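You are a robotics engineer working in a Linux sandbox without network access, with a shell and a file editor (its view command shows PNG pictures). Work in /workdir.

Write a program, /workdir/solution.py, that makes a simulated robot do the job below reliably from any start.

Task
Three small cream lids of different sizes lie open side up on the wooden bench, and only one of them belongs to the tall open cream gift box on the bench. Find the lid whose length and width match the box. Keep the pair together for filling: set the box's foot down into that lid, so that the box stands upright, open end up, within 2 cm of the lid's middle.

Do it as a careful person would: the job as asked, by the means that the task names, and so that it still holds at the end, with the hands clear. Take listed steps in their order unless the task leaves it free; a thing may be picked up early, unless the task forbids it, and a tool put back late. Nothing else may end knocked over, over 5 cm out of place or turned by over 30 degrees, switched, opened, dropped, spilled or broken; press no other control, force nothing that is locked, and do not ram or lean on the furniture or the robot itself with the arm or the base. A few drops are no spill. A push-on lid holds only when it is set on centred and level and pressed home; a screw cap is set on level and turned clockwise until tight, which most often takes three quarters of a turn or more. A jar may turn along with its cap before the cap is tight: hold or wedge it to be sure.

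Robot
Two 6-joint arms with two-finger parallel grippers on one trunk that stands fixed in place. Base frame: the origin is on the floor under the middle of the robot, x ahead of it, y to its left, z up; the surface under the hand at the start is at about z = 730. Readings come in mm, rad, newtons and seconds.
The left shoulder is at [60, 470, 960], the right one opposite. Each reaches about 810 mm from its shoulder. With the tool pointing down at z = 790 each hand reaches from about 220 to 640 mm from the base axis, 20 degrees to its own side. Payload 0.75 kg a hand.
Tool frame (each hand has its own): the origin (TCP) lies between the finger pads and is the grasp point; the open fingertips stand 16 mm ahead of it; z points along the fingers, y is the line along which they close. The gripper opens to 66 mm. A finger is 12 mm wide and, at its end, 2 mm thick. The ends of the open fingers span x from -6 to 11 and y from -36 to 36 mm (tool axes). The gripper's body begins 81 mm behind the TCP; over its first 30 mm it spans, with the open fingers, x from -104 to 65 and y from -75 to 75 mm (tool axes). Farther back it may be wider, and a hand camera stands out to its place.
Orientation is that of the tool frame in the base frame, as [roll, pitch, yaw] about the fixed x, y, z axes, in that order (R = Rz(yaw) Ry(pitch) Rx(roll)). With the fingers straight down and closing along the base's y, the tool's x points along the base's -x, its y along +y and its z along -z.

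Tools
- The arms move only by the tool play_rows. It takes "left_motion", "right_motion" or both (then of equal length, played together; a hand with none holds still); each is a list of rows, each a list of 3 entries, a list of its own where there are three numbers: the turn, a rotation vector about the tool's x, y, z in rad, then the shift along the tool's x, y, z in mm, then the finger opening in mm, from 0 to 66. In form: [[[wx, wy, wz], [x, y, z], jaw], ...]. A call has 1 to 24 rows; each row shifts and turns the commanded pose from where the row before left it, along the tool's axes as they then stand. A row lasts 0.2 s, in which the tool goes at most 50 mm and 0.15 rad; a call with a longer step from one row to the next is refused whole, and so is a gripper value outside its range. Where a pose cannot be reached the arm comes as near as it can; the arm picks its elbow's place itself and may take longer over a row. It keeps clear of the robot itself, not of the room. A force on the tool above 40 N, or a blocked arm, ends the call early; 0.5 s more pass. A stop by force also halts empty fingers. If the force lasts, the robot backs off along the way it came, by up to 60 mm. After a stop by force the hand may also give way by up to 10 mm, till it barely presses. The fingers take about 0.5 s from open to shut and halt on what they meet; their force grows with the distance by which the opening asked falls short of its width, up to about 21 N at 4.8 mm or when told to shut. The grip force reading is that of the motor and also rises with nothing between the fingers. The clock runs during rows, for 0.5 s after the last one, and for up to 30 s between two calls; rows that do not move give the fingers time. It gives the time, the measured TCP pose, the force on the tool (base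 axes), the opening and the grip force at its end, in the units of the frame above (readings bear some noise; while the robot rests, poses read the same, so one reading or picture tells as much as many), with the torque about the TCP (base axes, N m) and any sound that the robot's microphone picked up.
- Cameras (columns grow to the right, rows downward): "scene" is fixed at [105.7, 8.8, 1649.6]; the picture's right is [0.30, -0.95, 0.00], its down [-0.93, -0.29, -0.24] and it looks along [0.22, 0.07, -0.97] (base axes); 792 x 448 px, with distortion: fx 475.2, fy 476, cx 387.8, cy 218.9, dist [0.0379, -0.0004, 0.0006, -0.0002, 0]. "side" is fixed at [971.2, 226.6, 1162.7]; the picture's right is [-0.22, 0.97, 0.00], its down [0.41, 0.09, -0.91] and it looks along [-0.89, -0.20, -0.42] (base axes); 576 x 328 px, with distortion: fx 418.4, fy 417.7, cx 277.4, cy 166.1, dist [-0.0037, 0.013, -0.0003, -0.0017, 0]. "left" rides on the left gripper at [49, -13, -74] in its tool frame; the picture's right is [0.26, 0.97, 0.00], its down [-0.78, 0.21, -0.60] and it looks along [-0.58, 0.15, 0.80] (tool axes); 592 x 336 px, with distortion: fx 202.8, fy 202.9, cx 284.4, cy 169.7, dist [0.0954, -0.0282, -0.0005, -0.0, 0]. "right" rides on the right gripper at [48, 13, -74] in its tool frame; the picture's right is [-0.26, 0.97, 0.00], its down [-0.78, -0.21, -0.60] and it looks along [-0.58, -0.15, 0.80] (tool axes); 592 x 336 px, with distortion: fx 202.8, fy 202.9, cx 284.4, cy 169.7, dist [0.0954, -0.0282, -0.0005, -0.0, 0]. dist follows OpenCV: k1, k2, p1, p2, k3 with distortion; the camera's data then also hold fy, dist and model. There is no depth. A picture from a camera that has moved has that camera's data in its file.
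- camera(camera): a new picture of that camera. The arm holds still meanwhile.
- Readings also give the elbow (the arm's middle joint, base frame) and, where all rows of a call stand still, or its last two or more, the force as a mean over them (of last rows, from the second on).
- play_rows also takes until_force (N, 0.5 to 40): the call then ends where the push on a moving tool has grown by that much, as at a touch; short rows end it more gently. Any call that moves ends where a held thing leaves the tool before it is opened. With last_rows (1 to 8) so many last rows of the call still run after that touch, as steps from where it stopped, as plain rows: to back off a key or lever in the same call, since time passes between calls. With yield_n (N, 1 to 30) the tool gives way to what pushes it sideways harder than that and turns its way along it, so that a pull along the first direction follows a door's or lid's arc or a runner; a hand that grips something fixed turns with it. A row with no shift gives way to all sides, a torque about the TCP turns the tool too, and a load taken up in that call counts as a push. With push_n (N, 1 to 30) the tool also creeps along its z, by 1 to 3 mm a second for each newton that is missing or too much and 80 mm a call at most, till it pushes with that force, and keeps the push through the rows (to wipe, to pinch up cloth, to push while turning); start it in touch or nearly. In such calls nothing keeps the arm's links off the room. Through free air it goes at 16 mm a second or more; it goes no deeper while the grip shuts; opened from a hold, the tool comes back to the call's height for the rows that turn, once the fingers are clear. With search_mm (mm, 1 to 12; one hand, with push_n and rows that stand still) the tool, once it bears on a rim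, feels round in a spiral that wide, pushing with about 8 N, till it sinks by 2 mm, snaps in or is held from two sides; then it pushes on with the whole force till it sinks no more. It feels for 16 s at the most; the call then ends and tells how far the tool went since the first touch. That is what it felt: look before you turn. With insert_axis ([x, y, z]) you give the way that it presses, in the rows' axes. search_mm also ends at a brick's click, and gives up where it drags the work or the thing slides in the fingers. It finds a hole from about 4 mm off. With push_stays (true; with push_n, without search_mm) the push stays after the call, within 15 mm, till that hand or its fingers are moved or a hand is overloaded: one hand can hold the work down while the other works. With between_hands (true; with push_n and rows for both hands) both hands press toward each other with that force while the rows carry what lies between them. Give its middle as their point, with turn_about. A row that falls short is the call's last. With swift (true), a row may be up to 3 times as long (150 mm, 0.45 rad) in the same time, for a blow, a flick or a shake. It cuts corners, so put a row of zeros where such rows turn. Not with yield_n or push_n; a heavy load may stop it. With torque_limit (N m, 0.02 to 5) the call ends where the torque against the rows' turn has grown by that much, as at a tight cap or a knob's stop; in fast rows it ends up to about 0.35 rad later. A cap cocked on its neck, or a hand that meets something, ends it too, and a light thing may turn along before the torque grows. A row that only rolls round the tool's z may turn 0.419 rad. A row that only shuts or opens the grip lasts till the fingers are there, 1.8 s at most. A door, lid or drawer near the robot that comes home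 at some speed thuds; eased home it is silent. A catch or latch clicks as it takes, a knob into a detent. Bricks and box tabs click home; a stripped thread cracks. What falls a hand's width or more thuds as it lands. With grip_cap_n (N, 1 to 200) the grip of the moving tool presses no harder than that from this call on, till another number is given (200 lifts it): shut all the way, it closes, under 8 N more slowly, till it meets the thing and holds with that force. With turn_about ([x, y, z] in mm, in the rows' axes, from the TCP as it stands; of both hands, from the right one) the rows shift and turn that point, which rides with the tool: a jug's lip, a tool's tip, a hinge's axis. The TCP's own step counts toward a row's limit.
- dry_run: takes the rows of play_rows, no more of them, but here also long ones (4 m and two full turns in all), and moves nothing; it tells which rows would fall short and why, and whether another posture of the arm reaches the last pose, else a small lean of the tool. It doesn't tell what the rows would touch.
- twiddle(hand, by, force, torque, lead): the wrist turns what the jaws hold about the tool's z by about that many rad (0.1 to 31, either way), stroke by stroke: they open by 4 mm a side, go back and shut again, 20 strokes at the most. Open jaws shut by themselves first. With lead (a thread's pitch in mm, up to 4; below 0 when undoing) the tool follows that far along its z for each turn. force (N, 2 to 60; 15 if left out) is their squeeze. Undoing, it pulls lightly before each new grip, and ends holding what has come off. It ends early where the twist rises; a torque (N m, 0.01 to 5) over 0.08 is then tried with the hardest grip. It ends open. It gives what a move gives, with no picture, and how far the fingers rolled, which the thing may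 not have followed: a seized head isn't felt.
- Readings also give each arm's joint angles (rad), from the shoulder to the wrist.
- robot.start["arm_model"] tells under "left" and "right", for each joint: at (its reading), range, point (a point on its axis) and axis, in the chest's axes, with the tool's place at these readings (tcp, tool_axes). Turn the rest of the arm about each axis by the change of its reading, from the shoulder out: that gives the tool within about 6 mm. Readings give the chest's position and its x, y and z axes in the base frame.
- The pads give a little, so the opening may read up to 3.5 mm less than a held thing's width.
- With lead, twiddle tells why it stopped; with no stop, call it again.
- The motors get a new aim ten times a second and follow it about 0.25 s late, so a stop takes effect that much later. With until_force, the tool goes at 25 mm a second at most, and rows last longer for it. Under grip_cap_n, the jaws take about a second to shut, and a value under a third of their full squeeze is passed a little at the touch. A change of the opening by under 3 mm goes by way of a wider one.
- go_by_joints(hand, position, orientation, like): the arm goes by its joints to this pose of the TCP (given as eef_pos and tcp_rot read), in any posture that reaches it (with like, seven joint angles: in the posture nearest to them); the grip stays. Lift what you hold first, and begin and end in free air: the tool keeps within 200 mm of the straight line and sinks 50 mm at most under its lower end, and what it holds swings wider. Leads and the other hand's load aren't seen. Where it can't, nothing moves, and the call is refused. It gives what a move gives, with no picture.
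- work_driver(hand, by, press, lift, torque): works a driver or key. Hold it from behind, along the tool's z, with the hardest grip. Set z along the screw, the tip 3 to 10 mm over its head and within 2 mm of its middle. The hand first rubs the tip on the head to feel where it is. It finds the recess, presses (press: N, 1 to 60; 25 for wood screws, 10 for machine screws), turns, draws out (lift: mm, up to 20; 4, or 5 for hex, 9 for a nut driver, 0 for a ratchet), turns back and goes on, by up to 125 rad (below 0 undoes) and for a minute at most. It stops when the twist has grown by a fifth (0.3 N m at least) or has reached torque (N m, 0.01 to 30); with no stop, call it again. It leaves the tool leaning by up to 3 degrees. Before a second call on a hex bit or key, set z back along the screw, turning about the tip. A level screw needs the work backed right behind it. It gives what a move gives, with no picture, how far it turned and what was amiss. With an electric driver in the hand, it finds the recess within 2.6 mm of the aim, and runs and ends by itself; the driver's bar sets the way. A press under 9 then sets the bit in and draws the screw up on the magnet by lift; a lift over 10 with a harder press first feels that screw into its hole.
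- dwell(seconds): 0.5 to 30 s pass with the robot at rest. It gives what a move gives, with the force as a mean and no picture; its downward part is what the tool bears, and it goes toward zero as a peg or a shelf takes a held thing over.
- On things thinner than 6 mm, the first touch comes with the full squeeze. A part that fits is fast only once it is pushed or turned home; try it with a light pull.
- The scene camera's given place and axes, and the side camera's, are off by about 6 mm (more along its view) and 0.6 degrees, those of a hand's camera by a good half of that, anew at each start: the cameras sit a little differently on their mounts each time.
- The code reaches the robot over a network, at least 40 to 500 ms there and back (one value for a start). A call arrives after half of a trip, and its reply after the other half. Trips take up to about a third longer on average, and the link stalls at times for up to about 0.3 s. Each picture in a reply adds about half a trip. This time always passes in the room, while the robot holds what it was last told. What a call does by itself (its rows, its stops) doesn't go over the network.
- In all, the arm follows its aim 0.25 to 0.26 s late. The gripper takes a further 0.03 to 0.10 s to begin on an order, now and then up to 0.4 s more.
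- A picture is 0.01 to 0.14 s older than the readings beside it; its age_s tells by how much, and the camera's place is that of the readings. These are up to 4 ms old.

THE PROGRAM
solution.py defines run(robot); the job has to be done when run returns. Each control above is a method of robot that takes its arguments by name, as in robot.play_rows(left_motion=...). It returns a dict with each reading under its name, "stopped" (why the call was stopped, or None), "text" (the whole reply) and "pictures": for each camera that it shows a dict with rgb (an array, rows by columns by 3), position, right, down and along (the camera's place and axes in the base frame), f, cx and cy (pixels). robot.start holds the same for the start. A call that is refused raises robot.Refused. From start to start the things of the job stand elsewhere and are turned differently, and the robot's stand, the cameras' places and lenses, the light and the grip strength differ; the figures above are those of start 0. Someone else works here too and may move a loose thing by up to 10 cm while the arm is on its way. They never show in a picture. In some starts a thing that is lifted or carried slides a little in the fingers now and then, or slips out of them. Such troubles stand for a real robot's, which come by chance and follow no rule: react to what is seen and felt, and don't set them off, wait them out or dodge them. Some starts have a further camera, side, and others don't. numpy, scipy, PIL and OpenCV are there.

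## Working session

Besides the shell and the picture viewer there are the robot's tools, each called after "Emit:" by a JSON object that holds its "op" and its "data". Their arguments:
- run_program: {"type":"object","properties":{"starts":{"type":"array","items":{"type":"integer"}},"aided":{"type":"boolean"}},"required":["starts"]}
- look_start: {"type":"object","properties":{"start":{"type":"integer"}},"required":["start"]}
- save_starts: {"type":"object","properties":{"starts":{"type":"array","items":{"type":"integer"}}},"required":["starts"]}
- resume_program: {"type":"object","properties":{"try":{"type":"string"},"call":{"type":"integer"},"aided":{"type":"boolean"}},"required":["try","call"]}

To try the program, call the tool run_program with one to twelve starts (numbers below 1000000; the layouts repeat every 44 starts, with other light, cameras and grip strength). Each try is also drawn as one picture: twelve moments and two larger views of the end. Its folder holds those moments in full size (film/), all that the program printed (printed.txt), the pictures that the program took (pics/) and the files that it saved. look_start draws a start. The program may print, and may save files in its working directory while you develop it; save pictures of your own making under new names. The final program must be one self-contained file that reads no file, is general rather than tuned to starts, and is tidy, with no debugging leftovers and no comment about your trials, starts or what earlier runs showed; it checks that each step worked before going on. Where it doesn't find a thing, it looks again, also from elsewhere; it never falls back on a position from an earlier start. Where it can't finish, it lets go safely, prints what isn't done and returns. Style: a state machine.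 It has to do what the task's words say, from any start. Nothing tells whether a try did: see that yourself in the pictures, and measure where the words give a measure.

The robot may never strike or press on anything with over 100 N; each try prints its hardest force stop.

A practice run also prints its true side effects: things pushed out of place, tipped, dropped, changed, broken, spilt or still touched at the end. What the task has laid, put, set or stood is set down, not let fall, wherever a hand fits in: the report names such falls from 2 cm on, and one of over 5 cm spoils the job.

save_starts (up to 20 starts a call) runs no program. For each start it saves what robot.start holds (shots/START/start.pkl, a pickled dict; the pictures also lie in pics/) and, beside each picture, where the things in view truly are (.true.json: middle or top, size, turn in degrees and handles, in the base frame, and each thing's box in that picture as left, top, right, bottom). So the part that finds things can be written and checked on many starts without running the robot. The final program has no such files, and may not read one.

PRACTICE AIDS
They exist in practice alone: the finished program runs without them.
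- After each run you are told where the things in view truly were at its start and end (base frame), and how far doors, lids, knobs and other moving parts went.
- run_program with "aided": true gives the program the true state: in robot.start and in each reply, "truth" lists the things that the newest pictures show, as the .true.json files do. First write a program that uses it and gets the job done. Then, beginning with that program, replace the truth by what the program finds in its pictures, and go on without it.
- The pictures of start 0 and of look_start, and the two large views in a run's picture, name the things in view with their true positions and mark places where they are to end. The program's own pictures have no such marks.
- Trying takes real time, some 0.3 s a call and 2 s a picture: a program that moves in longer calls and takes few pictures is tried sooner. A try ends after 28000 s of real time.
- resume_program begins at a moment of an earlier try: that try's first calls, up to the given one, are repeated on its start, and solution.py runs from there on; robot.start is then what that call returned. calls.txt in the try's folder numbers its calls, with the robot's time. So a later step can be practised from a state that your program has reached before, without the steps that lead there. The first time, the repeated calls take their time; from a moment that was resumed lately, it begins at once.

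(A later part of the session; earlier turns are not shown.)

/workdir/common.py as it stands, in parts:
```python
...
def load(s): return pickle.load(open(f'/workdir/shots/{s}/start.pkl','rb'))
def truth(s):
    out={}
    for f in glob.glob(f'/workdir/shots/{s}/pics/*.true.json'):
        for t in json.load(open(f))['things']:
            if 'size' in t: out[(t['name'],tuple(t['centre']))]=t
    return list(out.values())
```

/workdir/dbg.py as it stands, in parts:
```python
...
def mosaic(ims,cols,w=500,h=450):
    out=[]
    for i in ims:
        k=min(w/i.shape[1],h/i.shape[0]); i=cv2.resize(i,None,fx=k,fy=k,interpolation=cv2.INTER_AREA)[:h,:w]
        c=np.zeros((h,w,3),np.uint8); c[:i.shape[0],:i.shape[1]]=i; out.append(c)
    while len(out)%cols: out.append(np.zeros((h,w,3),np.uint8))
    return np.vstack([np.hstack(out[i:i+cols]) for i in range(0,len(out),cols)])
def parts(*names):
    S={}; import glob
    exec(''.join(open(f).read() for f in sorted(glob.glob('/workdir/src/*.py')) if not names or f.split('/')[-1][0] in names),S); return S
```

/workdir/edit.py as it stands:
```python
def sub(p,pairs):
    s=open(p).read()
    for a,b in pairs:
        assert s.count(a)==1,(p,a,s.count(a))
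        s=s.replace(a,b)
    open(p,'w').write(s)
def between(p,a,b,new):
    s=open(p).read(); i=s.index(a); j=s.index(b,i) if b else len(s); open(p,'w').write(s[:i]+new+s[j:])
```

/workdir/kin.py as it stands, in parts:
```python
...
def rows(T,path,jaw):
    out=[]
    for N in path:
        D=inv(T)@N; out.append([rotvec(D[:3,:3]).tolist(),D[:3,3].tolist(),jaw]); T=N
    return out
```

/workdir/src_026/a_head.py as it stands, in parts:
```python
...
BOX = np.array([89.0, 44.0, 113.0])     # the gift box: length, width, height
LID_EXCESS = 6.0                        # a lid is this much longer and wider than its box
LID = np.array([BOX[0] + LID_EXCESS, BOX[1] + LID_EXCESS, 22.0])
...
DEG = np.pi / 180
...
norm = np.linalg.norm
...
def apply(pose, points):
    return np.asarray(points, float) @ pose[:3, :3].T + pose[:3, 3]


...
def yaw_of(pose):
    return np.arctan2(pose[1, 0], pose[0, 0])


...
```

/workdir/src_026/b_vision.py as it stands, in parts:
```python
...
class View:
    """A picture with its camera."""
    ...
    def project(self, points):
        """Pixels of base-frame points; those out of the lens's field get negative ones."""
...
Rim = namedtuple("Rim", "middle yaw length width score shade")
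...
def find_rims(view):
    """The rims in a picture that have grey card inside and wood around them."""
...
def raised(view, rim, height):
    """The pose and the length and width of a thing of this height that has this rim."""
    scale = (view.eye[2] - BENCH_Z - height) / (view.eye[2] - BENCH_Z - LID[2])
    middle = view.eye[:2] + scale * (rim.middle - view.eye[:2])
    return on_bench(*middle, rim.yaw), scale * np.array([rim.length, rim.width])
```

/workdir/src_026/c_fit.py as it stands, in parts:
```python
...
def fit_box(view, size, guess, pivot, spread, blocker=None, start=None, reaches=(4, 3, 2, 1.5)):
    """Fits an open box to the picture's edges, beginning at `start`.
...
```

```bash
cd /workdir && cat src/f_job.py
```

```text
# ------------------------------------------------------------------- the job

# How far poses may be off (three turns, three shifts): a hand from its readings, the box
# as it is gripped, and then as it slides between the pads (in the tool's axes).
HAND_SPREAD = np.r_[[4 * DEG] * 3, [12.0] * 3]
GRIP_SPREAD = np.r_[[2.5 * DEG] * 3, [2.0] * 3]
SLIP_SPREAD = np.array([0.3 * DEG, 12 * DEG, 0.3 * DEG, 10, 0.08, 10])
# A picture and the poses of lid and box in it, all in the frame in which the readings put the held box.
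Sighting = namedtuple("Sighting", "view lid box")


def levelled(pose):
    return on_bench(*pose[:2, 3], yaw_of(pose))


def is_down(box):
    return box[2, 3] - BENCH_Z < BOARD + 7 and tilt_of(box) < 5 * DEG


def reconcile(*sightings):
    """How badly sightings of the held box disagree, and the pose that suits them best."""
    def refit(pose):
        fits, weights, estimates = [], [], []
        for view, lid, _ in sightings:
            fit = fit_box(view, BOX, pose, pose[:3, 3], GRIP_SPREAD * (0.5, 0.5, 0.5, 1.5, 1.5, 1.5),
                          (lid, LID), reaches=FROM_AFAR)
            depth = np.r_[0, 0, 0, 3 * unit(view.eye)]      # one picture tells the distance poorly
            weights.append(inv(fit.covariance + np.diag(GRIP_SPREAD / 3.7) ** 2 + np.outer(depth, depth)))
            estimates.append(np.r_[rotvec(fit.pose[:3, :3]), fit.pose[:3, 3]])
            fits.append(fit)
        mean = np.linalg.solve(sum(weights), sum(w @ x for w, x in zip(weights, estimates)))
        discord = sum((x - mean) @ w @ (x - mean) for w, x in zip(weights, estimates))
        return sum(map(merit, fits)) - 0.05 * discord, discord, frame(rot(mean[:3]), mean[3:])

    return max((refit(refit(sighting.box)[2]) for sighting in sightings), key=lambda result: result[0])[1:]


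def identify(view):
    """The poses of the box and of the lid that matches it; None for what the picture lacks."""
    rims = [rim for rim in find_rims(view) if rim.score > 0.7]
    boxes = [rim for rim in rims if rim.shade > 0.35 and abs(raised(view, rim, BOX[2])[1] - BOX[:2]).max() < 8]
    box, size = None, BOX[:2]
    if boxes:
        darkest = max(boxes, key=lambda rim: rim.shade)
        rims = [rim for rim in rims if norm(rim.middle - darkest.middle) > 20]
        box, size = raised(view, darkest, BOX[2])
    lids = [raised(view, rim, LID[2]) for rim in rims if rim.shade < 0.6]
    lids = [(abs(measured - size - LID_EXCESS).max(), pose) for pose, measured in lids]
    misfit, lid = min(lids, key=lambda pair: pair[0], default=(np.inf, None))
    return box, (lid if misfit < 8 else None)


class Job:
    """A state machine: each state does one step, checks it and returns the next state."""

    def __init__(self, robot):
        self.robot = robot
        self.arms = {}
        self.arms.update({side: Arm(robot, side, self.arms) for side in SHOULDER})
        self.holder = self.watcher = None
        self.box = self.lid = None      # where they stand; the box's place is kept while it is carried
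        self.grasp = self.corner = None
        self.tool = None                # the tool's pose in the frame of the box, while it holds that
        self.home = None                # where the box stood on the bench, and the holder's error there
        self.engaged = False            # whether the holder's fingers may be round the box
        self.seated = False
        self.trouble = None
        self.visits = Counter()

    # ---- looking

    def overviews(self):
        """Pictures of the bench: from the fixed cameras, then from each hand in turn."""
        for name in ("scene", "side"):
            if name in self.robot.start["pictures"]:
                yield View(self.robot.camera(camera=name)["pictures"][name])
        for x, arm in product((440, 320, 560), self.arms.values()):
            arm.error = np.eye(4)
            arm.swing(lookout(arm.side, arm.mount, np.array([x, 0, BENCH_Z])))
            view = arm.look()
            arm.swing(PARKED)
            yield view

    def sight_box(self, spread, sweep):
        """Finds the standing box in the holder's camera, which tells where that hand truly is."""
        view = self.holder.look(at_fingers=True)
        fit = search_box(view, BOX, self.box, view.eye, spread, sweep=sweep)
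        if fit.support > 0.6:
            self.holder.correct(self.box @ inv(fit.pose))
        return fit.support > 0.6

    def held(self):
        return self.holder.pose @ inv(self.tool)

    def grips(self):
        return self.tool is not None and max(self.grasp.width - 4, 0.4) < self.holder.width < self.grasp.width + 5

    def holds_well(self, strictly):
        slide, pivot = gap(self.tool, self.grasp.tool)
        if strictly:
            return slide < 15 and pivot < 15 * DEG and hold_depth(self.tool) > 15
        return hold_depth(self.tool) > 8

    def see_held(self, spread=SLIP_SPREAD):
        """Takes note of how the box sits in the fingers. Tells whether it is there."""
        view = self.holder.look()
        view.pose = inv(self.holder.pose) @ view.pose
        fit = search_held(view, inv(self.tool), spread)
        if fit.support > 0.5 and (spread is GRIP_SPREAD or gap(fit.pose, inv(self.tool))[0] > 1.5):
            self.tool = inv(fit.pose)
        self.holder.take(self.robot.dwell(seconds=0.5))
        return fit.support > 0.5 and self.grips()

    def post_watcher(self, poses, sights):
        """Brings the watcher's camera to a new line of sight, clear of these poses of the holder."""
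        holder, watcher = self.holder, self.watcher
        balls = np.concatenate([arm_balls(holder.side, holder.joints_at(pose)) for pose in poses])
        post = plan_watch(watcher.side, watcher.joints, watcher.mount, self.lid, balls, sights)
        if post is not None:
            q, watcher.jaw = post
            watcher.swing(q)
        return post is not None

    def watch_line(self):
        return unit(apply(self.lid, (0, 0, 45)) - (self.watcher.pose @ self.watcher.mount)[:3, 3])

    def sight_pair(self):
        """The watcher's sighting of the lid and the box over it, or None."""
        view, held = self.watcher.look(), self.held()
        lid = search_box(view, LID, self.lid, view.eye, HAND_SPREAD, (held, BOX))
        if lid.support < 0.6 or lid.pieces < 10:
            return None
        self.watcher.correct(self.lid @ inv(lid.pose))
        view.pose, lid = inv(held) @ self.lid @ inv(lid.pose) @ view.pose, inv(held) @ self.lid
        box = search_box(view, BOX, np.eye(4), self.tool[:3, 3], HAND_SPREAD, (lid, LID))
        return Sighting(view, lid, box.pose) if box.support > 0.55 else None

    def sees_lid_round_foot(self):
        view = self.watcher.look()
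        box = search_box(view, BOX, self.lid @ shift(0, 0, BOARD), view.eye, HAND_SPREAD / 2)
        return box.support > 0.45 and collar_clarity(view, box.pose) > 0.55

    # ---- moving

    def lead(self, *stages, step=2.0, free=False):
        """Takes the leading corner of the box's foot through stages of entry_pose."""
        goals = [self.lid @ entry_pose(self.corner, *stage) @ self.tool for stage in stages]
        self.holder.ease(goals, apply(inv(self.tool), foot_corner(self.corner)), step, free)

    def corner_miss(self, depth):
        """How far the leading corner is beside its place at this depth, and how far above it."""
        now, goal = (apply(pose, foot_corner(self.corner))
                     for pose in (inv(self.lid) @ self.held(), entry_pose(self.corner, depth)))
        return norm(now[:2] - goal[:2]), now[2] - goal[2]

    def lead_to(self, depth):
        """Takes the leading corner to this depth through free air. Tells whether it got there."""
        for _ in range(4):
            self.lead((depth,), step=3.0, free=True)
            beside, above = self.corner_miss(depth)
            if beside < 2.5 and above < 2:
                break
        return beside < 6 and above < 5

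    def let_go(self):
        """Opens the fingers and draws them off the box."""
        arm, box = self.holder, self.box if self.tool is None else self.held()
        self.tool, arm.trim = None, np.zeros(6)
        arm.grip(self.grasp.opening)
        way_out = backed_off(self.grasp, 20)[:3, 3] - self.grasp.tool[:3, 3]
        arm.glide(shift(*box[:3, :3] @ way_out) @ arm.pose, step=8)
        self.engaged = False

    def park(self):
        if self.engaged:
            self.let_go()
        for arm in (self.watcher, *self.arms.values()):
            if arm is not None and abs(arm.joints - PARKED).max() > 0.1:
                if arm is self.holder:
                    arm.swing(raised_shoulder(arm.joints))
                arm.swing(PARKED)

    # ---- states

    def survey(self):
        """Finds the box and the lid that matches it, with the arms out of the way."""
        self.seated = False
        self.park()
        box = lid = None
        for view in self.overviews():
            box, lid = (new if old is None else old for old, new in zip((box, lid), identify(view)))
            if box is not None and lid is not None:
                self.box, self.lid = box, lid
                return self.plan
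            if box is not None and self.home is not None and gap(box, self.lid)[0] < 35:
                self.box = self.lid = facing_like(box, self.lid)    # it stands on the lid and hides that
                return self.approach
        self.trouble = f"the {'box' if box is None else 'matching lid'} was not found"
        return self.survey

    def plan(self):
        _, side, grasp, box, lid = plan_transfer(self.box, self.lid)
        if side is None:
            self.trouble = "no hand can take the box to the lid"
            return self.survey
        self.grasp, self.box, self.lid, self.home = grasp, box, lid, None
        self.holder, self.watcher = self.arms[side], self.arms["left" if side == "right" else "right"]
        self.holder.error = self.watcher.error = np.eye(4)
        return self.approach

    def approach(self):
        """Brings the open fingers down round the box, sighting it at each stage."""
        arm, grasp = self.holder, self.grasp
        above = arm.joints_at(self.box @ backed_off(grasp, 45))
        arm.jaw = OPEN
        arm.swing(raised_shoulder(above))
        arm.swing(above)
        seen = self.sight_box(HAND_SPREAD, 11 * DEG)
        arm.jaw, self.engaged = grasp.opening, seen
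        for pose in (backed_off(grasp, 20), backed_off(grasp, 6), grasp.tool):
            if seen:
                arm.settle(self.box @ pose, step=10)
                seen = self.sight_box(HAND_SPREAD / 2, 5 * DEG)
        if not seen:
            self.trouble = "the box was not where it had been seen"
            return self.survey
        return self.pick

    def pick(self):
        arm = self.holder
        arm.settle(self.box @ self.grasp.tool, step=8)
        arm.grip(0)
        self.tool, self.home = inv(self.box) @ arm.pose, self.home or (self.box, arm.error)
        if self.see_held(GRIP_SPREAD):
            arm.settle(lifted(arm.pose), tolerance=6, step=10)
            if self.see_held() and self.holds_well(strictly=self.visits[self.pick] < 4):
                return self.carry
        self.trouble = "the box was not gripped firmly"
        return self.put_back

    def carry(self):
        arm = self.holder
        arm.glide(lifted(levelled(self.held())) @ self.tool, lifted(self.lid) @ self.tool, step=15)
        return self.tilt if self.see_held() else self.lost

    def tilt(self):
        """Hangs the box over the lid with one corner of its foot lowest."""
        room, self.corner = best_corner(self.holder.side, self.tool, self.lid)
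        if room < 0:
            self.trouble = "the lid is out of reach with this grip"
            return self.put_back
        self.holder.glide(self.lid @ entry_pose(self.corner, HOVER - 8) @ self.tool, step=10)
        self.lead((HOVER,), step=3.0, free=True)
        return self.measure

    def measure(self):
        """Finds where the box hangs over the lid, from new directions until two of them agree."""
        poses = [self.lid @ entry_pose(self.corner, *stage) @ self.tool for stage in ((HOVER,), (ENTRY,)) + SEATING]
        sights, sightings, results = [], [], []
        while len(sights) < (4 if sightings else 2) and self.post_watcher(poses, sights):
            if not self.see_held():
                return self.lost
            new = self.sight_pair()
            sights.append(self.watch_line())
            if new is not None:
                results += [reconcile(new, old) for old in sightings] or [(100, new.box)]
                sightings.append(new)
                if min(discord for discord, _ in results) < 12:
                    break
        if not results:
            self.trouble = "the lid was not where it had been seen"
            return self.put_back
        _, box = min(results, key=lambda result: result[0])
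        self.holder.correct(self.held() @ box @ inv(self.held()))
        return self.enter

    def enter(self):
        """Lowers the leading corner into the lid."""
        if self.lead_to(-10) and self.see_held() and self.lead_to(ENTRY):
            return self.seat
        self.trouble = "the box's foot did not get into the lid"
        return self.lift_out

    def seat(self):
        """Slides that corner into the lid's corner, then rights the box and lowers it."""
        self.lead(*SEATING)
        if self.see_held() and is_down(self.held()):
            return self.release
        self.trouble = "the box did not go down into the lid"
        return self.lift_out

    def release(self):
        self.box, self.lid, self.seated = self.held(), levelled(self.held()), True
        self.let_go()
        return self.inspect

    def inspect(self):
        """The watcher must see the lid round the box's foot, from one of three directions."""
        sights = []
        while not self.sees_lid_round_foot():
            sights.append(self.watch_line())
            if len(sights) == 3 or not self.post_watcher([self.holder.pose], sights):
                self.trouble = "the box did not stay upright in the lid"
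                return self.survey
        return self.verify

    def verify(self):
        """With the hands clear: the box must be where it was put, and its lid nowhere else."""
        self.park()
        for view in self.overviews():
            box, lid = identify(view)
            if lid is not None and gap(lid, self.lid)[0] > 35:
                break
            if box is not None and gap(box, self.lid)[0] < 35:
                self.trouble = None
                return None
        self.trouble = "the box was not seen standing in the lid"
        return self.survey

    def lift_out(self):
        """Lifts the box clear of the lid for another go."""
        arm = self.holder
        if not self.grips():
            return self.lost
        arm.trim = np.zeros(6)
        arm.glide(shift(0, 0, BENCH_Z + CARRY_HEIGHT - self.held()[2, 3]) @ arm.pose, step=6)
        return self.tilt if self.see_held() else self.lost

    def lost(self):
        self.trouble = "the box slipped in the fingers"
        return self.put_back

    def put_back(self):
        """Stands the box, if it is in the fingers, where it came from."""
        arm = self.holder
        if self.grips():
            self.watcher.swing(PARKED)
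            self.box, arm.error = self.home
            arm.glide(lifted(levelled(self.held())) @ self.tool, lifted(self.box) @ self.tool, step=15)
            self.see_held()
            arm.settle(shift(0, 0, 8) @ self.box @ self.tool, step=8)
            arm.glide(shift(0, 0, -3) @ self.box @ self.tool, step=3)
        return self.survey

    def recover(self):
        """After the robot has stopped a move."""
        return self.verify if self.seated else self.lift_out if self.grips() else self.survey

    def give_up(self):
        self.put_back()
        self.park()


def run(robot):
    job = Job(robot)
    state = job.survey
    while state:
        job.visits[state] += 1
        if job.visits[state] > 6:
            state = job.give_up
        try:
            state = state()
        except (Interrupted, robot.Refused) as stop:
            job.trouble, state = str(stop), None if state == job.give_up else job.recover
    print("Done: the box stands in its lid." if job.trouble is None else f"Not done: {job.trouble}.")
```

```bash
cd /workdir && cat t_id.py && cat devtail.py && cat sm.sh edit.py show.py && ls shots | wc -l && ls shots/28 shots/28/pics && nproc
```

```text
# identify() on all saved scene pictures + the first scene picture of each run
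import sys,time,glob,pickle; from common import *; import dbg
from multiprocessing import Pool
cv2.setNumThreads(1)
S=dbg.parts(); globals().update(S); np.set_printoptions(precision=0,suppress=True,linewidth=150)
def cases():
    for d in sorted(os.listdir('shots'),key=int):
        T=json.load(open(f'shots/{d}/pics/000_scene.true.json'))['things']
        yield 's'+d,load(d)['pictures']['scene'],{t['name']:t for t in truth(d)},{t['name'] for t in T}
    for r in sorted(glob.glob('runs/01[6-9]*')+glob.glob('runs/0[2-9]*')):
        if not os.path.exists(r+'/log.pkl'): continue
        l=[l for l in pickle.load(open(r+'/log.pkl','rb')) if 'picture' in l][0]
        if 'truth' in l['reply']: T={t['name']:t for t in l['reply']['truth']}; yield r[5:],l['picture'],T,set(T)
def one(c):
    n,pic,T,vis=c; v=View(pic); rims=find_rims(v); o={'n':n,'other':[]}
    for r in rims:
        for nm,k in (('wide gift box','box'),('wide gift box lid','lid')):
            if nm in T:
                P,sz=raised(v,r,T[nm]['size'][2])
                if norm(P[:2,3]-T[nm]['centre'][:2])<32 and abs(sz-T[nm]['size'][:2]).max()<9: o.setdefault(k,(round(r.score,2),round(r.shade,2),sz.round().tolist())); break
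        else:
            P,sz=raised(v,r,22)
            if abs(sz-LID[:2]).max()<9 and norm(P[:2,3]-T['wide gift box']['centre'][:2])>90: o['other'].append((P[:2,3].round().tolist(),round(r.score,2)))
    b,l=identify(v)
    o['res']=['-' if p is None else 'ok' if nm in T and norm(p[:2,3]-T[nm]['centre'][:2])<32 and abs((yaw_of(p)/DEG-T[nm]['yaw']+90)%180-90)<8 else 'WRONG' for p,nm in ((b,'wide gift box'),(l,'wide gift box lid'))]
    o['vis']=['wide gift box' in vis,'wide gift box lid' in vis]
    return o
if __name__=='__main__':
    with Pool(4) as P: R=P.map(one,list(cases()))
    print(len(R),'box ok',sum(o['res'][0]=='ok' for o in R),'lid ok',sum(o['res'][1]=='ok' for o in R))
    for k in('box','lid'): print(k,'score pct',np.percentile([o[k][0]*100 for o in R if k in o],[0,2,5,10,25,50]))
    for o in R:
        if o['res']!=['ok','ok'] or o['other']: print(str(o).replace('np.float64','').replace('np.float32',''))

# ======================= DEV LOGGING =======================
import sys, pickle, time, io
sys.path.insert(0,'/workdir')
import dbg
np.set_printoptions(precision=1,suppress=True,linewidth=200)
_S=globals(); _LOG=[]; _IMS=[0]; _state=['']; _n=[0]; _T=[None,None]; _OUT=[]; _depth=[0]
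def _p(*a):
    b=io.StringIO(); print(*a,file=b); _OUT.append(b.getvalue())
def _logged(fn):
    def g(view,size,guess,pivot,spread,blocker=None,*a,**k):
        _depth[0]+=1; f=fn(view,size,guess,pivot,spread,blocker,*a,**k); _depth[0]-=1
        if _depth[0]: return f
        C=f.pose@inv(guess); c=guess[:3,3]
        _p(f"   fit#{_IMS[0]} {'box' if size[2]>50 else 'lid'} sup {f.support:.2f} n {f.pieces:.0f} d",apply(C,c)-c,rotvec(C[:3,:3])/DEG)
        _LOG.append(dict(kind='fit',fn=fn.__name__,state=_state[0],rgb=(view.rgb-15).astype(np.uint8),view={k:v for k,v in view.__dict__.items() if k!='rgb'},pose=view.pose.copy(),args=(size,guess,pivot,spread,blocker,a,k),fit=tuple(f),call=_n[0]))
        try:
            im=dbg.overlay(_S,view,[(size,guess,blocker,(255,0,0)),(size,f.pose,blocker,(0,0,255))],pad=30).copy()
            cv2.putText(im,f'{_IMS[0]} {_state[0]} {f.support:.2f}',(5,22),0,0.8,(0,255,0),2)
            cv2.imwrite(f'fit{_IMS[0]:02d}.jpg',im)
        except Exception: cv2.imwrite(f'fit{_IMS[0]:02d}.jpg',(view.rgb-15).astype(np.uint8)[:,:,::-1])
        _IMS[0]+=1
        return f
    return g
_sh=search_held
def search_held(v,size,g,pv,sp,bl=None): return _sh(v,g,sp)
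_sh2=_logged(search_held)
search_held=lambda v,g,sp:_sh2(v,BOX,g,np.zeros(3),sp)
search_box=_logged(search_box); fit_box=_logged(fit_box)
class _Robot:
    def __init__(s,r):
        s.r=r; s.start=r.start; s.Refused=r.Refused
        _LOG.append(dict(kind='start',call=0,state='',reply={a:b for a,b in r.start.items() if a!='pictures'})); _p('   cameras',list(r.start['pictures']))
    def __getattr__(s,name):
        f=getattr(s.r,name)
        def g(**k):
            r=f(**k); _n[0]+=1
            _LOG.append(dict(kind=name,state=_state[0],args=k,call=_n[0],reply={a:b for a,b in r.items() if a not in('pictures',)}))
            if name=='camera' and k['camera'] in('scene','side'): _LOG[-1]['picture']=r['pictures'][k['camera']]
            if r.get('stopped'): _p('   STOPPED call',_n[0],name,r['stopped'])
            if r.get('heard'): _p('   HEARD call',_n[0],r['heard'])
            if name=='camera' and 'truth' in r:
                t={x['name'][10:]:x for x in r['truth'] if x['name'].startswith('wide')}
                u=' '.join(f"{a} {np.array(x['centre']).astype(int)} {x['yaw']:.0f} t{x['tilt']} f{x['foot_top_z'][0]-730:.0f};" for a,x in t.items())
                if u!=_T[1]: _p('   truth@%d'%_n[0],u)
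                _T[:]=t,u
            return r
        return g
def _wrap(name,after):
    if not hasattr(Job,name): return
    f=getattr(Job,name)
    def g(self,*a,**k):
        r=f(self,*a,**k); after(self,r,*a); return r
    g.__name__=name; setattr(Job,name,g)
def _rel(self,what):
    if self.tool is None: _p('  ',what); return
    H=self.held(); D=inv(self.lid)@H; e=Rotation.from_matrix(D[:3,:3]).as_euler('xyz')/DEG; t=_T[0]; err=''
    if what.startswith(('measure','track')) and t and len(t)==2: err='ERR %s'%(apply(H,(0,0,56.5))-apply(self.lid,(0,0,11))-(np.array(t['box']['centre'])-t['box lid']['centre']))
    c=apply(D,foot_corner(self.corner)); _p('  ',what,'call',_n[0],'inset',LID[:2]/2-BOARD-c[:2]*self.corner,'depth %.1f'%(LID[2]-c[2]),'rpy',e,err)
for _k in ('measure','lead_to','seat'): _wrap(_k,lambda s,r,*a,k=_k:_rel(s,f'{k} {getattr(r,"__name__",r)}'))
_tri=reconcile
_cc=collar_clarity
def collar_clarity(v,b):
    r=_cc(v,b); _p('   COLLAR %.2f'%r); return r
def reconcile(a,b):
    _depth[0]+=1; r=_tri(a,b); _depth[0]-=1; _p('   triangulate miss %.1f angle %.0f'%(r[0],np.arccos(unit(a.view.eye)@unit(b.view.eye))/DEG)); return r
_wrap('sight_pair',lambda s,r,*a:_p('   sight',s.watch_line()*100,'eye dist',round(norm((s.watcher.pose@s.watcher.mount)[:3,3]-s.lid[:3,3]))))
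_wrap('see_held',lambda s,r,*a:_p('   in hand',r,s.tool[:3,3]-s.grasp.tool[:3,3],rotvec(s.tool[:3,:3]@s.grasp.tool[:3,:3].T)/DEG,'width',s.holder.width))
_wrap('sight_box',lambda s,r,*a:_p('   sight',r,'off grasp',(inv(s.box)@s.holder.pose)[:3,3]-s.grasp.tool[:3,3],'err',s.holder.error[:3,3],rotvec(s.holder.error[:3,:3])/DEG))
_wrap('plan',lambda s,r:s.grasp and _p('   plan',s.holder.side,'width',s.grasp.width,'lean',round(np.arccos(-s.grasp.tool[2,2])/DEG),s.grasp.tool[:3,3],'box',s.box[:2,3],round(yaw_of(s.box)/DEG),'lid',s.lid[:2,3],round(yaw_of(s.lid)/DEG)))
def _st(name):
    f=getattr(Job,name)
    def g(self):
        _state[0]=name; _p('STATE',name,'call',_n[0],'' if self.trouble==_st.last else self.trouble); _st.last=self.trouble; _st.seq.append(name); return f(self)
    g.__name__=name; setattr(Job,name,g)
_st.last=None; _st.seq=[]
import inspect
for _k in [k for k in list(Job.__dict__) if k in 'survey plan approach pick carry tilt measure enter seat release inspect verify withdraw lift_out lost put_back recover give_up raise_box stand_up'.split()]: _st(_k)
import json,os
_INJ=json.load(open('/workdir/inject.json')) if os.path.exists('/workdir/inject.json') else {}
def _inject(self,r):
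    if self.visits[self.plan]==1 and self.grasp:
        for k in ('box','lid'):
            if k in _INJ:
                x,y,a=_INJ[k]; p=getattr(self,k); setattr(self,k,on_bench(p[0,3]+x,p[1,3]+y,yaw_of(p)+a*DEG)); _p('   INJECT',k,_INJ[k])
_wrap('plan',_inject)
_id=identify; _idn=[0]
def identify(view):
    r=_id(view); _idn[0]+=1
    _p('   identify',[None if p is None else np.r_[p[:2,3],yaw_of(p)/DEG] for p in r],'eye',view.eye)
    return (None,None) if _idn[0] in _INJ.get('blind',[]) else r
_run=run
def run(robot):
    try: _run(_Robot(robot))
    finally:
        pickle.dump(_LOG,open('log.pkl','wb')); open('out.txt','w').write(''.join(_OUT)); print(' '.join(_st.seq))
#!/bin/bash
# compact summary of runs: sm.sh 012
for d in /workdir/runs/$1*; do echo "== $(basename $d) $(grep -m1 'plan [lr]' $d/out.txt | cut -c9-36) $(grep 'in hand' $d/out.txt | tail -1 | cut -c4-62)"; sed -n "/STATE inspect/,/STATE [sv]/{s/.*fit#[0-9]* \(...\) sup \([0-9.]*\) n \([0-9]*\).*/   INSPECT \1 \2 \3/};p" $d/out.txt | grep -E "INSPECT|COLLAR|ERR|triangulate|  seat |STOPPED|HEARD|False|STATE.* [a-z]{3} " | cut -c4-120 | sed 's/ call [0-9]*//' | tr -s ' ' | awk '/^triang/{t=t" m"$3"/"$5; next} {print $0 t; t=""}'; done
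def sub(p,pairs):
    s=open(p).read()
    for a,b in pairs:
        assert s.count(a)==1,(p,a,s.count(a))
        s=s.replace(a,b)
    open(p,'w').write(s)
def between(p,a,b,new):
    s=open(p).read(); i=s.index(a); j=s.index(b,i) if b else len(s); open(p,'w').write(s[:i]+new+s[j:])
import sys,cv2,glob,dbg
run=glob.glob(f'/workdir/runs/{sys.argv[1]}*')[0]
ims=[cv2.imread(f'{run}/fit{int(i):02d}.jpg') for i in sys.argv[2:]]
cols=min(len(ims),4); cv2.imwrite('/workdir/v/a.png',dbg.mosaic(ims,cols,*((380,380) if cols==4 else (500,500))))
92
shots/28:
pics
start.pkl

shots/28/pics:
000_left.json
000_left.png
000_left.true.json
000_right.json
000_right.png
000_right.true.json
000_scene.json
000_scene.png
000_scene.true.json
000_side.json
000_side.png
000_side.true.json
2
```

```bash
cd /workdir && cat > t_m.py <<'E'
import sys; from common import *; import dbg
S=dbg.parts(); globals().update(S)
ims=[]
for d,nm in (('28','wide gift box lid'),('109','wide gift box lid'),('142','wide gift box'),('1','wide gift box lid'),('104','wide gift box lid'),('18','wide gift box'),('153','wide gift box'),('29','wide gift box lid')):
    v=View(load(d)['pictures']['scene']); T={t['name']:t for t in truth(d)}
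    c=v.project(np.array(T[nm]['centre'],float)).astype(int)
    im=np.pad((v.rgb-15).astype(np.uint8),((60,60),(60,60),(0,0)))[c[1]:c[1]+120,c[0]:c[0]+120,::-1]
    im=cv2.resize(im,None,fx=3,fy=3,interpolation=cv2.INTER_CUBIC); cv2.putText(im,d,(5,22),0,0.8,(0,255,0),2); ims.append(im)
cv2.imwrite('v/a.png',dbg.mosaic(ims,4,360,360))
E
python3 t_m.py
```

```text
(no output)
```

View /workdir/v/a.png

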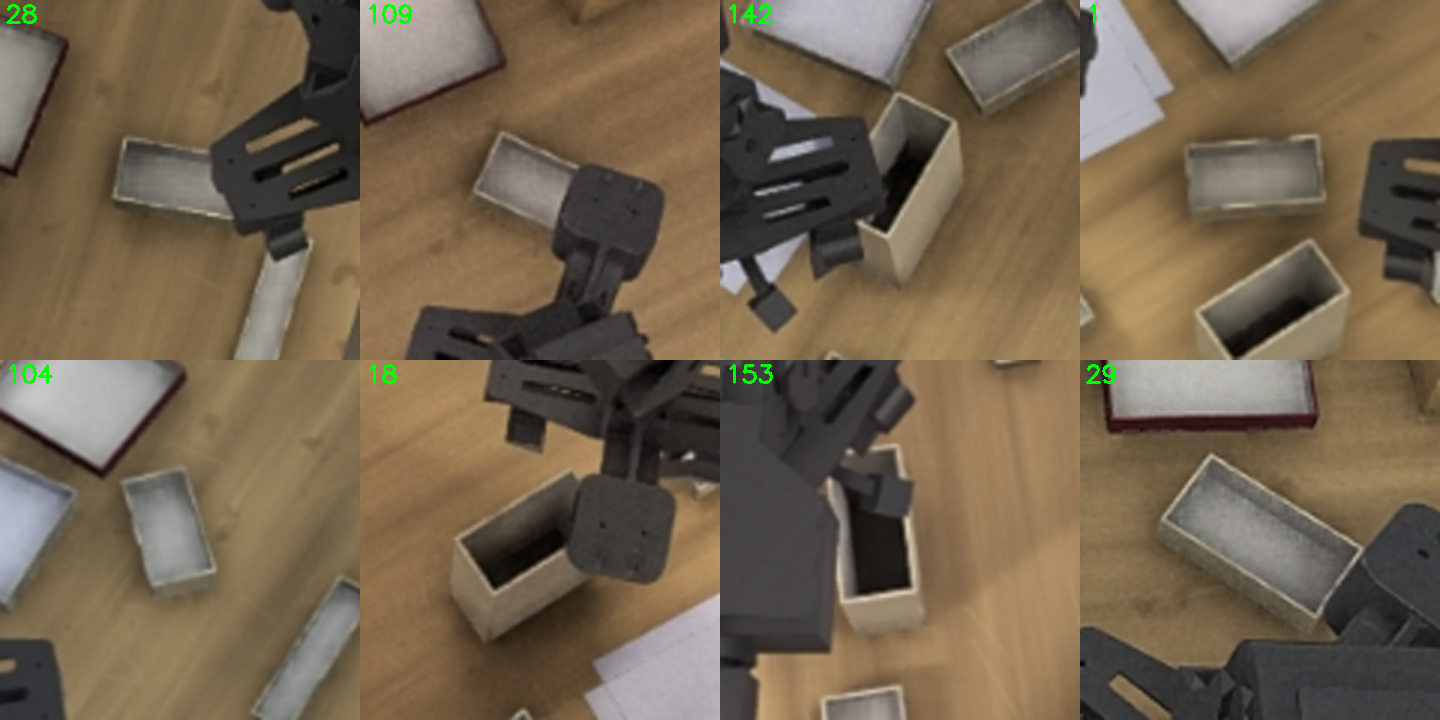

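```bash
cd /workdir && cat > t_id2.py <<'E'
# cache rims for all scene+side pictures
import sys,time,glob,pickle; from common import *; import dbg
from multiprocessing import Pool
cv2.setNumThreads(1)
S=dbg.parts(); globals().update(S); np.set_printoptions(precision=0,suppress=True,linewidth=150)
def cases():
    for d in sorted(os.listdir('shots'),key=int):
        P=load(d)['pictures']
        for cam in ('scene','side'):
            if cam in P: yield 's'+d+cam,P[cam],{t['name']:t for t in truth(d)}
    for r in sorted(glob.glob('runs/01[6-9]*')+glob.glob('runs/0[2-9]*')):
        if not os.path.exists(r+'/log.pkl'): continue
        l=[l for l in pickle.load(open(r+'/log.pkl','rb')) if 'picture' in l][0]
        if 'truth' in l['reply']: T={t['name']:t for t in l['reply']['truth']}; yield r[5:]+'scene',l['picture'],T
def one(c):
    n,pic,T=c; return n,pic,T,[tuple(r) for r in find_rims(View(pic))]
if __name__=='__main__':
    with Pool(2) as P: R=P.map(one,list(cases()))
    pickle.dump(R,open('v/rims.pkl','wb')); print(len(R))
E
time python3 t_id2.py
```

```text
233
real	1m44.656s
user	3m16.233s
sys	0m2.861s
```

```bash
cd /workdir && cat > t_id3.py <<'E'
import sys,time,glob,pickle; from common import *; import dbg
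S=dbg.parts(); globals().update(S); np.set_printoptions(precision=2,suppress=True,linewidth=150)
R=pickle.load(open('v/rims.pkl','rb')); rows=[]; ims=[]
for n,pic,T,rims in R:
    v=View(pic)
    for r in map(Rim._make,rims):
        P,sz=raised(v,r,22)
        if abs(sz-LID[:2]).max()<9 and r.shade<0.6:
            t=T['wide gift box lid']; true=norm(P[:2,3]-t['centre'][:2])<32 and abs((yaw_of(P)/DEG-t['yaw']+90)%180-90)<8
            f=fit_box(v,LID,P,P[:3,3],np.r_[[0.5*DEG]*2,4*DEG,5,5,2],reaches=(3,2,1.5))
            rows.append((n,true,r.score,f.support,f.pieces,abs(sz-LID[:2]).max(),r.shade))
            if not true or r.score<0.7:
                c=v.project(apply(P,(0,0,22))).astype(int)
                im=np.pad((v.rgb-15).astype(np.uint8),((60,60),(60,60),(0,0)))[c[1]+20:c[1]+100,c[0]+20:c[0]+100,::-1]
                im=cv2.resize(im,None,fx=3,fy=3,interpolation=cv2.INTER_CUBIC)
                q=(v.project(apply(P,np.array([[1,1,1],[1,-1,1],[-1,-1,1],[-1,1,1]])*np.r_[sz/2,22]))-c+40+0.5)*3
                for p in q: cv2.circle(im,tuple(p.astype(int).tolist()),3,(0,0,255),-1)
                cv2.putText(im,f'{n} {int(true)} {r.score:.2f} {f.support:.2f}',(2,14),0,0.5,(0,255,0),1); ims.append(im)
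for cam in ('scene','side'):
    t=np.array([r[2:] for r in rows if r[1] and cam in r[0]]); print(cam,len(t),'true pct score,support,pieces,misfit,shade'); print(np.percentile(t,[0,2,10,50,90,100],axis=0))
    for r in rows:
        if cam in r[0] and (not r[1] or r[2]<0.7): print(r[0],r[1],np.array(r[2:]))
cv2.imwrite('v/a.png',dbg.mosaic(ims[:36],6,240,240)); print(len(ims))
E
python3 t_id3.py
```

```text
scene 139 true pct score,support,pieces,misfit,shade
[[ 0.55  0.7  12.92  0.   -0.11]
 [ 0.72  0.72 15.89  0.   -0.07]
 [ 0.89  0.76 18.02  0.   -0.  ]
 [ 1.    0.92 24.31  1.5   0.09]
 [ 1.    0.99 31.34  3.    0.17]
 [ 1.    1.   34.86  3.    0.26]]
s1scene True [ 0.59  0.92 18.49  1.5  -0.01]
s10scene False [ 0.98  0.55 17.55  3.    0.55]
s29scene False [ 1.    0.67 20.08  3.    0.58]
s29scene False [0.56 0.26 6.35 7.5  0.29]
s99scene False [0.48 0.7  9.86 7.5  0.  ]
s104scene True [ 0.59  0.94 13.17  1.5  -0.11]
s107scene False [ 0.51  0.27  6.45  7.5  -0.02]
s145scene False [ 0.46  0.53 17.62  0.    0.01]
s148scene False [0.48 0.47 8.92 7.5  0.59]
020_start29scene False [ 1.    0.67 20.12  3.    0.56]
028_start104scene True [ 0.55  0.92 12.92  1.5  -0.11]
side 80 true pct score,support,pieces,misfit,shade
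[[ 0.49  0.56 11.68  0.    0.1 ]
 [ 0.52  0.74 12.94  0.    0.2 ]
 [ 0.61  0.79 15.9   0.    0.27]
 [ 0.83  0.91 23.35  1.5   0.43]
 [ 0.96  0.96 29.1   3.    0.53]
 [ 1.    0.98 33.1   4.5   0.57]]
s4side True [ 0.61  0.91 13.67  1.5   0.29]
s16side True [ 0.52  0.78 12.46  3.    0.46]
s23side True [ 0.68  0.79 23.57  3.    0.19]
s24side True [ 0.59  0.95 22.78  4.5   0.22]
s31side True [ 0.61  0.76 16.02  1.5   0.42]
s88side True [ 0.49  0.82 16.36  3.    0.33]
s90side True [ 0.69  0.89 26.64  1.5   0.33]
s91side True [ 0.63  0.84 21.01  1.5   0.27]
s95side True [ 0.64  0.73 13.96  1.5   0.44]
s97side True [ 0.65  0.84 22.69  4.5   0.3 ]
s98side True [ 0.63  0.82 21.4   0.    0.1 ]
s105side True [ 0.61  0.94 21.57  1.5   0.49]
s132side True [ 0.62  0.85 14.53  1.5   0.25]
s141side True [ 0.55  0.88 17.59  3.    0.51]
s144side True [ 0.66  0.78 13.3   4.5   0.27]
s145side True [ 0.57  0.56 11.68  3.    0.45]
s146side True [ 0.61  0.89 16.94  1.5   0.51]
s153side True [ 0.51  0.87 18.19  1.5   0.25]
s156side True [ 0.66  0.88 14.13  1.5   0.51]
s158side True [ 0.65  0.93 22.31  0.    0.34]
31
```

View /workdir/v/a.png

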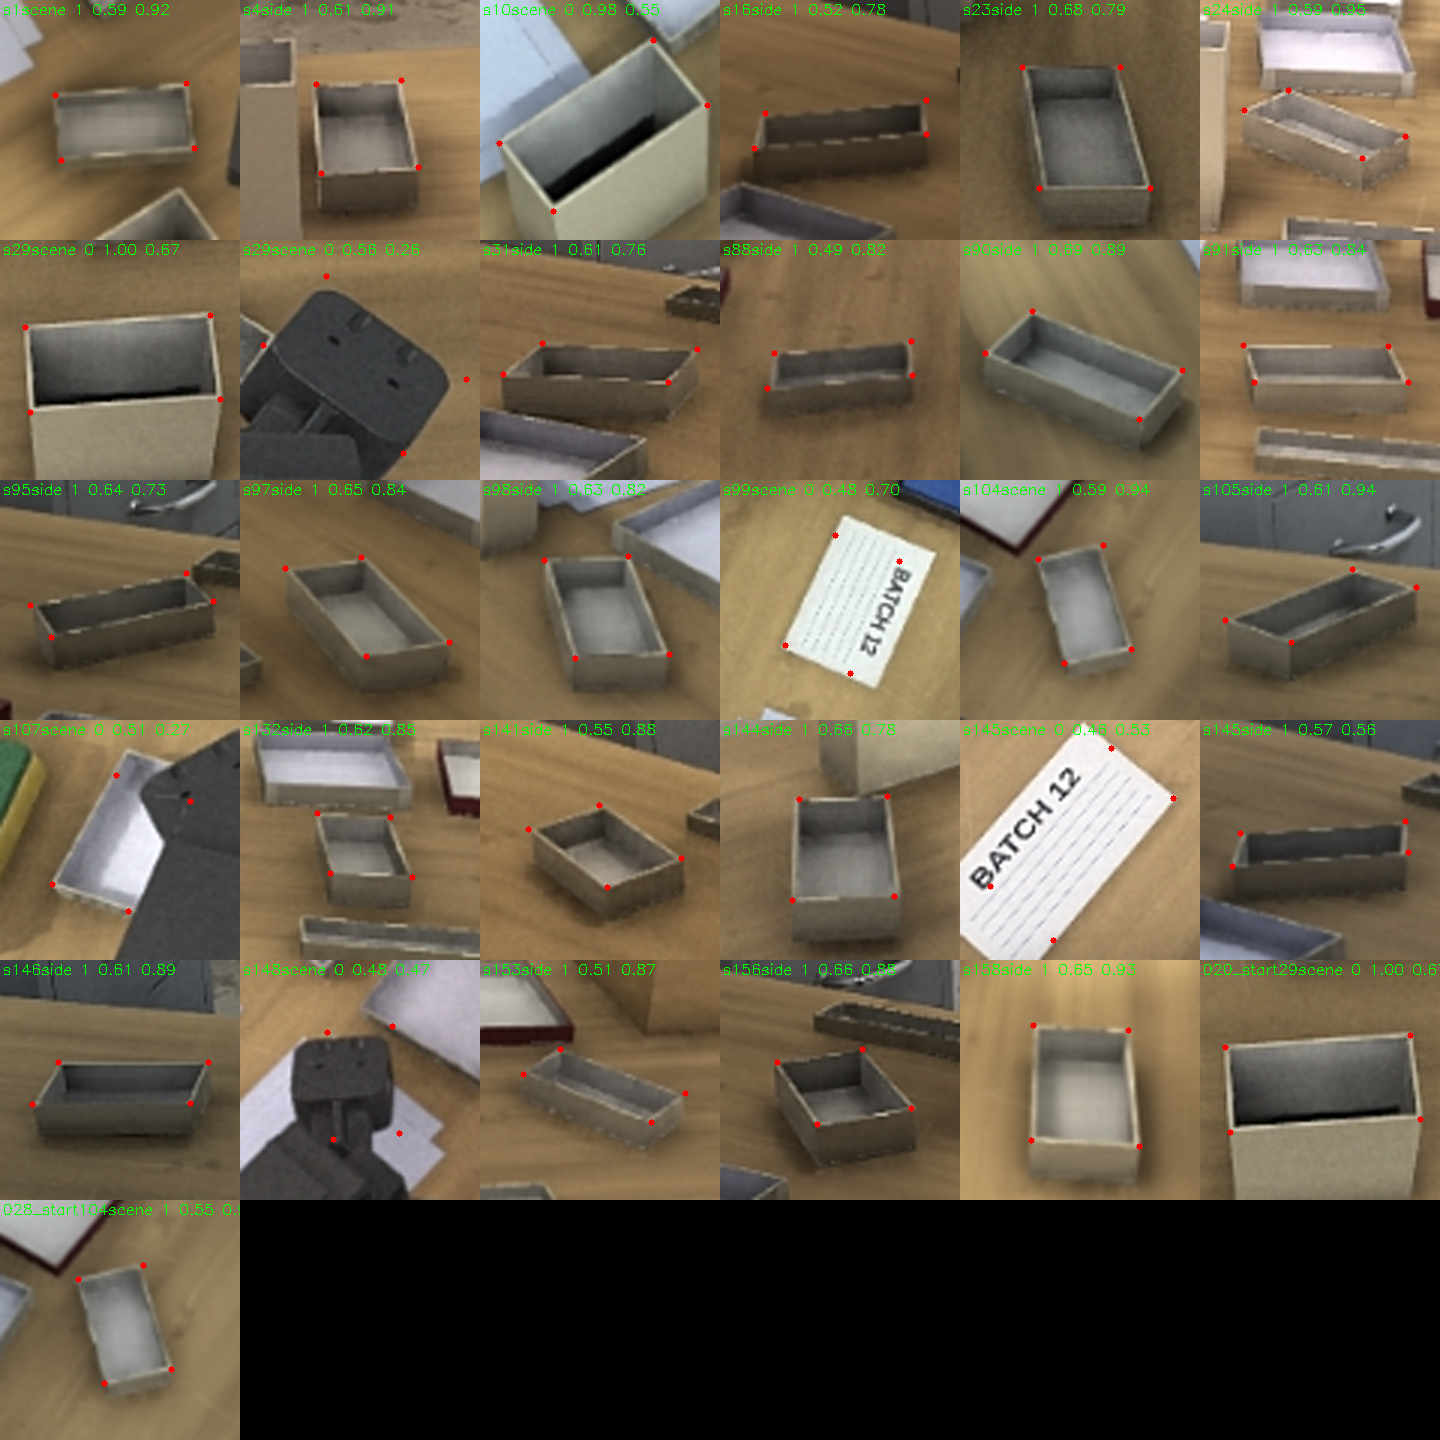

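```bash
cd /workdir && cp -r src src_028 && python3 - <<'E'
from edit import *
between('src/f_job.py','def identify(view):','class Job:','''def is_clear(view, rim, size):
    """Whether a rim is clear, or else the other edges of a thing of this size bear it out."""
    pose, _ = raised(view, rim, size[2])
    return rim.score > 0.7 or rim.score + fit_box(view, size, pose, pose[:3, 3], RIM_SPREAD).support > 1.3


def identify(view):
    """The poses of the box and of the lid that matches it; None for what the picture lacks."""
    def misfit(rim, size):
        return abs(raised(view, rim, size[2])[1] - size[:2]).max()

    rims, box, wanted = find_rims(view), None, LID
    boxes = [rim for rim in rims if rim.shade > 0.35 and misfit(rim, BOX) < 8 and is_clear(view, rim, BOX)]
    if boxes:
        darkest = max(boxes, key=lambda rim: rim.shade)
        rims = [rim for rim in rims if norm(rim.middle - darkest.middle) > 20]
        box, size = raised(view, darkest, BOX[2])
        wanted = np.r_[size + LID_EXCESS, LID[2]]
    lids = [rim for rim in rims if rim.shade < 0.6 and misfit(rim, wanted) < 8 and is_clear(view, rim, LID)]
    return box, (raised(view, min(lids, key=lambda rim: misfit(rim, wanted)), LID[2])[0] if lids else None)


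''')
sub('src/f_job.py',[('''# How far poses may be off (three turns, three shifts): a hand from its readings, the box
# as it is gripped, and then as it slides between the pads (in the tool's axes).
''','''# How far poses may be off (three turns, three shifts): a thing from its rim, a hand from its
# readings, the box as it is gripped, and then as it slides between the pads (in the tool's axes).
RIM_SPREAD = np.array([0.5 * DEG, 0.5 * DEG, 4 * DEG, 5, 5, 2])
''')])
E
cat > t_id4.py <<'E'
import sys,time,glob,pickle; from common import *; import dbg
S=dbg.parts(); globals().update(S); np.set_printoptions(precision=2,suppress=True,linewidth=150)
from collections import Counter
R=pickle.load(open('v/rims.pkl','rb')); C=Counter()
for n,pic,T,rims in R:
    S['find_rims']=lambda v:[Rim(*r) for r in rims]
    b,l=S['identify'](View(pic))
    res=['-' if p is None else 'ok' if nm in T and norm(p[:2,3]-T[nm]['centre'][:2])<32 and abs((yaw_of(p)/DEG-T[nm]['yaw']+90)%180-90)<8 else 'WRONG' for p,nm in ((b,'wide gift box'),(l,'wide gift box lid'))]
    cam='side' if 'side' in n else 'scene'
    C[cam,'box',res[0]]+=1; C[cam,'lid',res[1]]+=1
    if 'WRONG' in res or (cam=='scene' and '-' in res): print(n,res)
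print(sorted(C.items()))
E
python3 t_id4.py; grep -n -E "STATE|in hand|fit#|truth" runs/028_start71/out.txt | sed -n 14,70p | cut -c1-170
```

```text
s18scene ['-', 'ok']
s28scene ['ok', '-']
s109scene ['ok', '-']
s142scene ['-', 'ok']
[(('scene', 'box', '-'), 2), (('scene', 'box', 'ok'), 139), (('scene', 'lid', '-'), 2), (('scene', 'lid', 'ok'), 139), (('side', 'box', '-'), 84), (('side', 'box', 'ok'), 8), (('side', 'lid', '-'), 15), (('side', 'lid', 'ok'), 77)]
21:   fit#5 box sup 0.89 n 32 d [-0.2  0.   0.2] [ 0.  -0.3  0. ]
22:   in hand True [ 0.4 -0.  -0.2] [ 0.2 -0.1  0.5] width 42.6
23:STATE carry call 22 
24:   truth@24 box [510 -46 832] -52 t1 f45; box lid [514 -45 741] 129 t0 f0;
25:   fit#6 box sup 0.92 n 61 d [-0.8  0.   4.6] [ 0.1 -2.9  0.1]
26:   in hand True [ 1.1 -0.   2.9] [0.2 2.8 0.6] width 42.6
27:STATE tilt call 25 
28:STATE measure call 27 
29:   truth@30 box [501 -47 843] -52 t21 f46; box lid [514 -45 741] 129 t0 f0;
30:   fit#7 box sup 0.59 n 19 d [ 1.8 -0.  -0.8] [-0.   1.4 -0.1]
31:   in hand True [ 0.9 -0.   3.4] [0.2 1.4 0.6] width 42.6
32:   truth@32 box [501 -47 842] -52 t21 f44; box lid [514 -45 741] 129 t0 f0;
33:   fit#8 lid sup 0.91 n 47 d [-8.2  0.1  1. ] [0.1 0.4 1. ]
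34:   fit#9 box sup 0.65 n 46 d [-0.3 -1.3  0. ] [-1.  -1.7 -1.8]
36:   truth@37 box [500 -47 839] -52 t21 f42; box lid [514 -45 741] 129 t0 f0;
37:   fit#10 box sup 0.88 n 15 d [-0.1  0.   0.1] [-0.  -0.1  0. ]
38:   in hand True [ 0.9 -0.   3.4] [0.2 1.4 0.6] width 42.6
39:   truth@39 box [500 -47 838] -52 t21 f41; box lid [514 -45 741] 129 t0 f0;
40:   fit#11 lid sup 0.97 n 19 d [4.  5.3 6.9] [ 0.7  0.1 -0.5]
41:   fit#12 box sup 0.88 n 47 d [-1.4 -1.  -1.6] [-0.  -2.2 -2. ]
45:STATE enter call 39 
47:   truth@41 box [504 -49 827] -50 t21 f30; box lid [514 -45 741] 129 t0 f0;
48:   fit#13 box sup 0.59 n 20 d [-4.2 -0.  -5.2] [ 0. -0.  0.]
49:   in hand True [ 0.9  0.  -3.2] [0.2 1.4 0.6] width 42.6
51:STATE seat call 44 
52:   truth@48 box [507 -49 797] -49 t14 f2; box lid [511 -55 741] 131 t0 f0;
53:   fit#14 box sup 0.76 n 69 d [-10.5  -0.6  14.2] [  0.2 -13.8  -0.6]
54:   in hand True [ 4.  -0.1  2.9] [ 0.6 15.3  0.3] width 42.6
56:STATE lift_out call 49 the box did not go down into the lid
57:   truth@51 box [507 -49 837] -49 t14 f42; box lid [511 -55 741] 131 t0 f0;
58:   fit#15 box sup 0.79 n 73 d [-0.2 -0.1 -0.2] [ 0.1 -0.  -0.2]
59:   in hand True [ 4.  -0.1  2.9] [ 0.6 15.3  0.3] width 42.6
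60:STATE tilt call 52 
61:STATE put_back call 52 the lid is out of reach with this grip
62:   truth@56 box [368 -56 836] -44 t2 f48; box lid [511 -55 741] 131 t0 f0;
63:   fit#16 box sup 0.91 n 86 d [0.2 0.  4.2] [ 0.  -1.4  0.2]
64:   in hand True [ 4.5 -0.1  6.7] [ 0.6 16.6  0.4] width 42.6
65:STATE survey call 61 
66:   truth@66 box [370 -55 786] -44 t0 f0; box lid [511 -55 741] 131 t0 f0;
68:STATE plan call 66 
70:STATE approach call 66 
71:   fit#17 box sup 0.99 n 48 d [-6.7  3.2  1.4] [ 0.6 -1.3 -1.9]
73:   fit#18 box sup 0.92 n 52 d [ 0.  -0.3 -0. ] [ 0.  -0.1 -0.1]
75:   fit#19 box sup 0.94 n 58 d [ 0.  -0.2  0. ] [-0.  -0.1 -0. ]
77:   fit#20 box sup 0.99 n 37 d [-0.1 -0.5  0.2] [0.  0.1 0.2]
79:STATE pick call 78 
80:   truth@81 box [371 -54 787] -44 t0 f0; box lid [511 -55 741] 131 t0 f0;
81:   fit#21 box sup 0.79 n 28 d [ 1.   0.  -0.5] [ 0.3 -0.1  0.3]
82:   in hand True [3.2 1.7 0.4] [0.4 0.1 0.6] width 42.8
83:   truth@84 box [372 -54 836] -44 t0 f49; box lid [511 -55 741] 131 t0 f0;
84:   fit#22 box sup 0.84 n 29 d [ 0.2 -0.1 -0.1] [-0.1  0.  -0.2]
85:   in hand True [3.2 1.7 0.4] [0.4 0.1 0.6] width 42.8
86:STATE carry call 85 
87:   truth@87 box [509 -58 837] -46 t1 f51; box lid [511 -55 741] 131 t0 f0;
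88:   fit#23 box sup 0.86 n 28 d [-1.   0.5  0.5] [ 0.7 -0.2  1.2]
89:   in hand True [3.2 1.7 0.4] [0.4 0.1 0.6] width 42.8
90:STATE tilt call 88 
```

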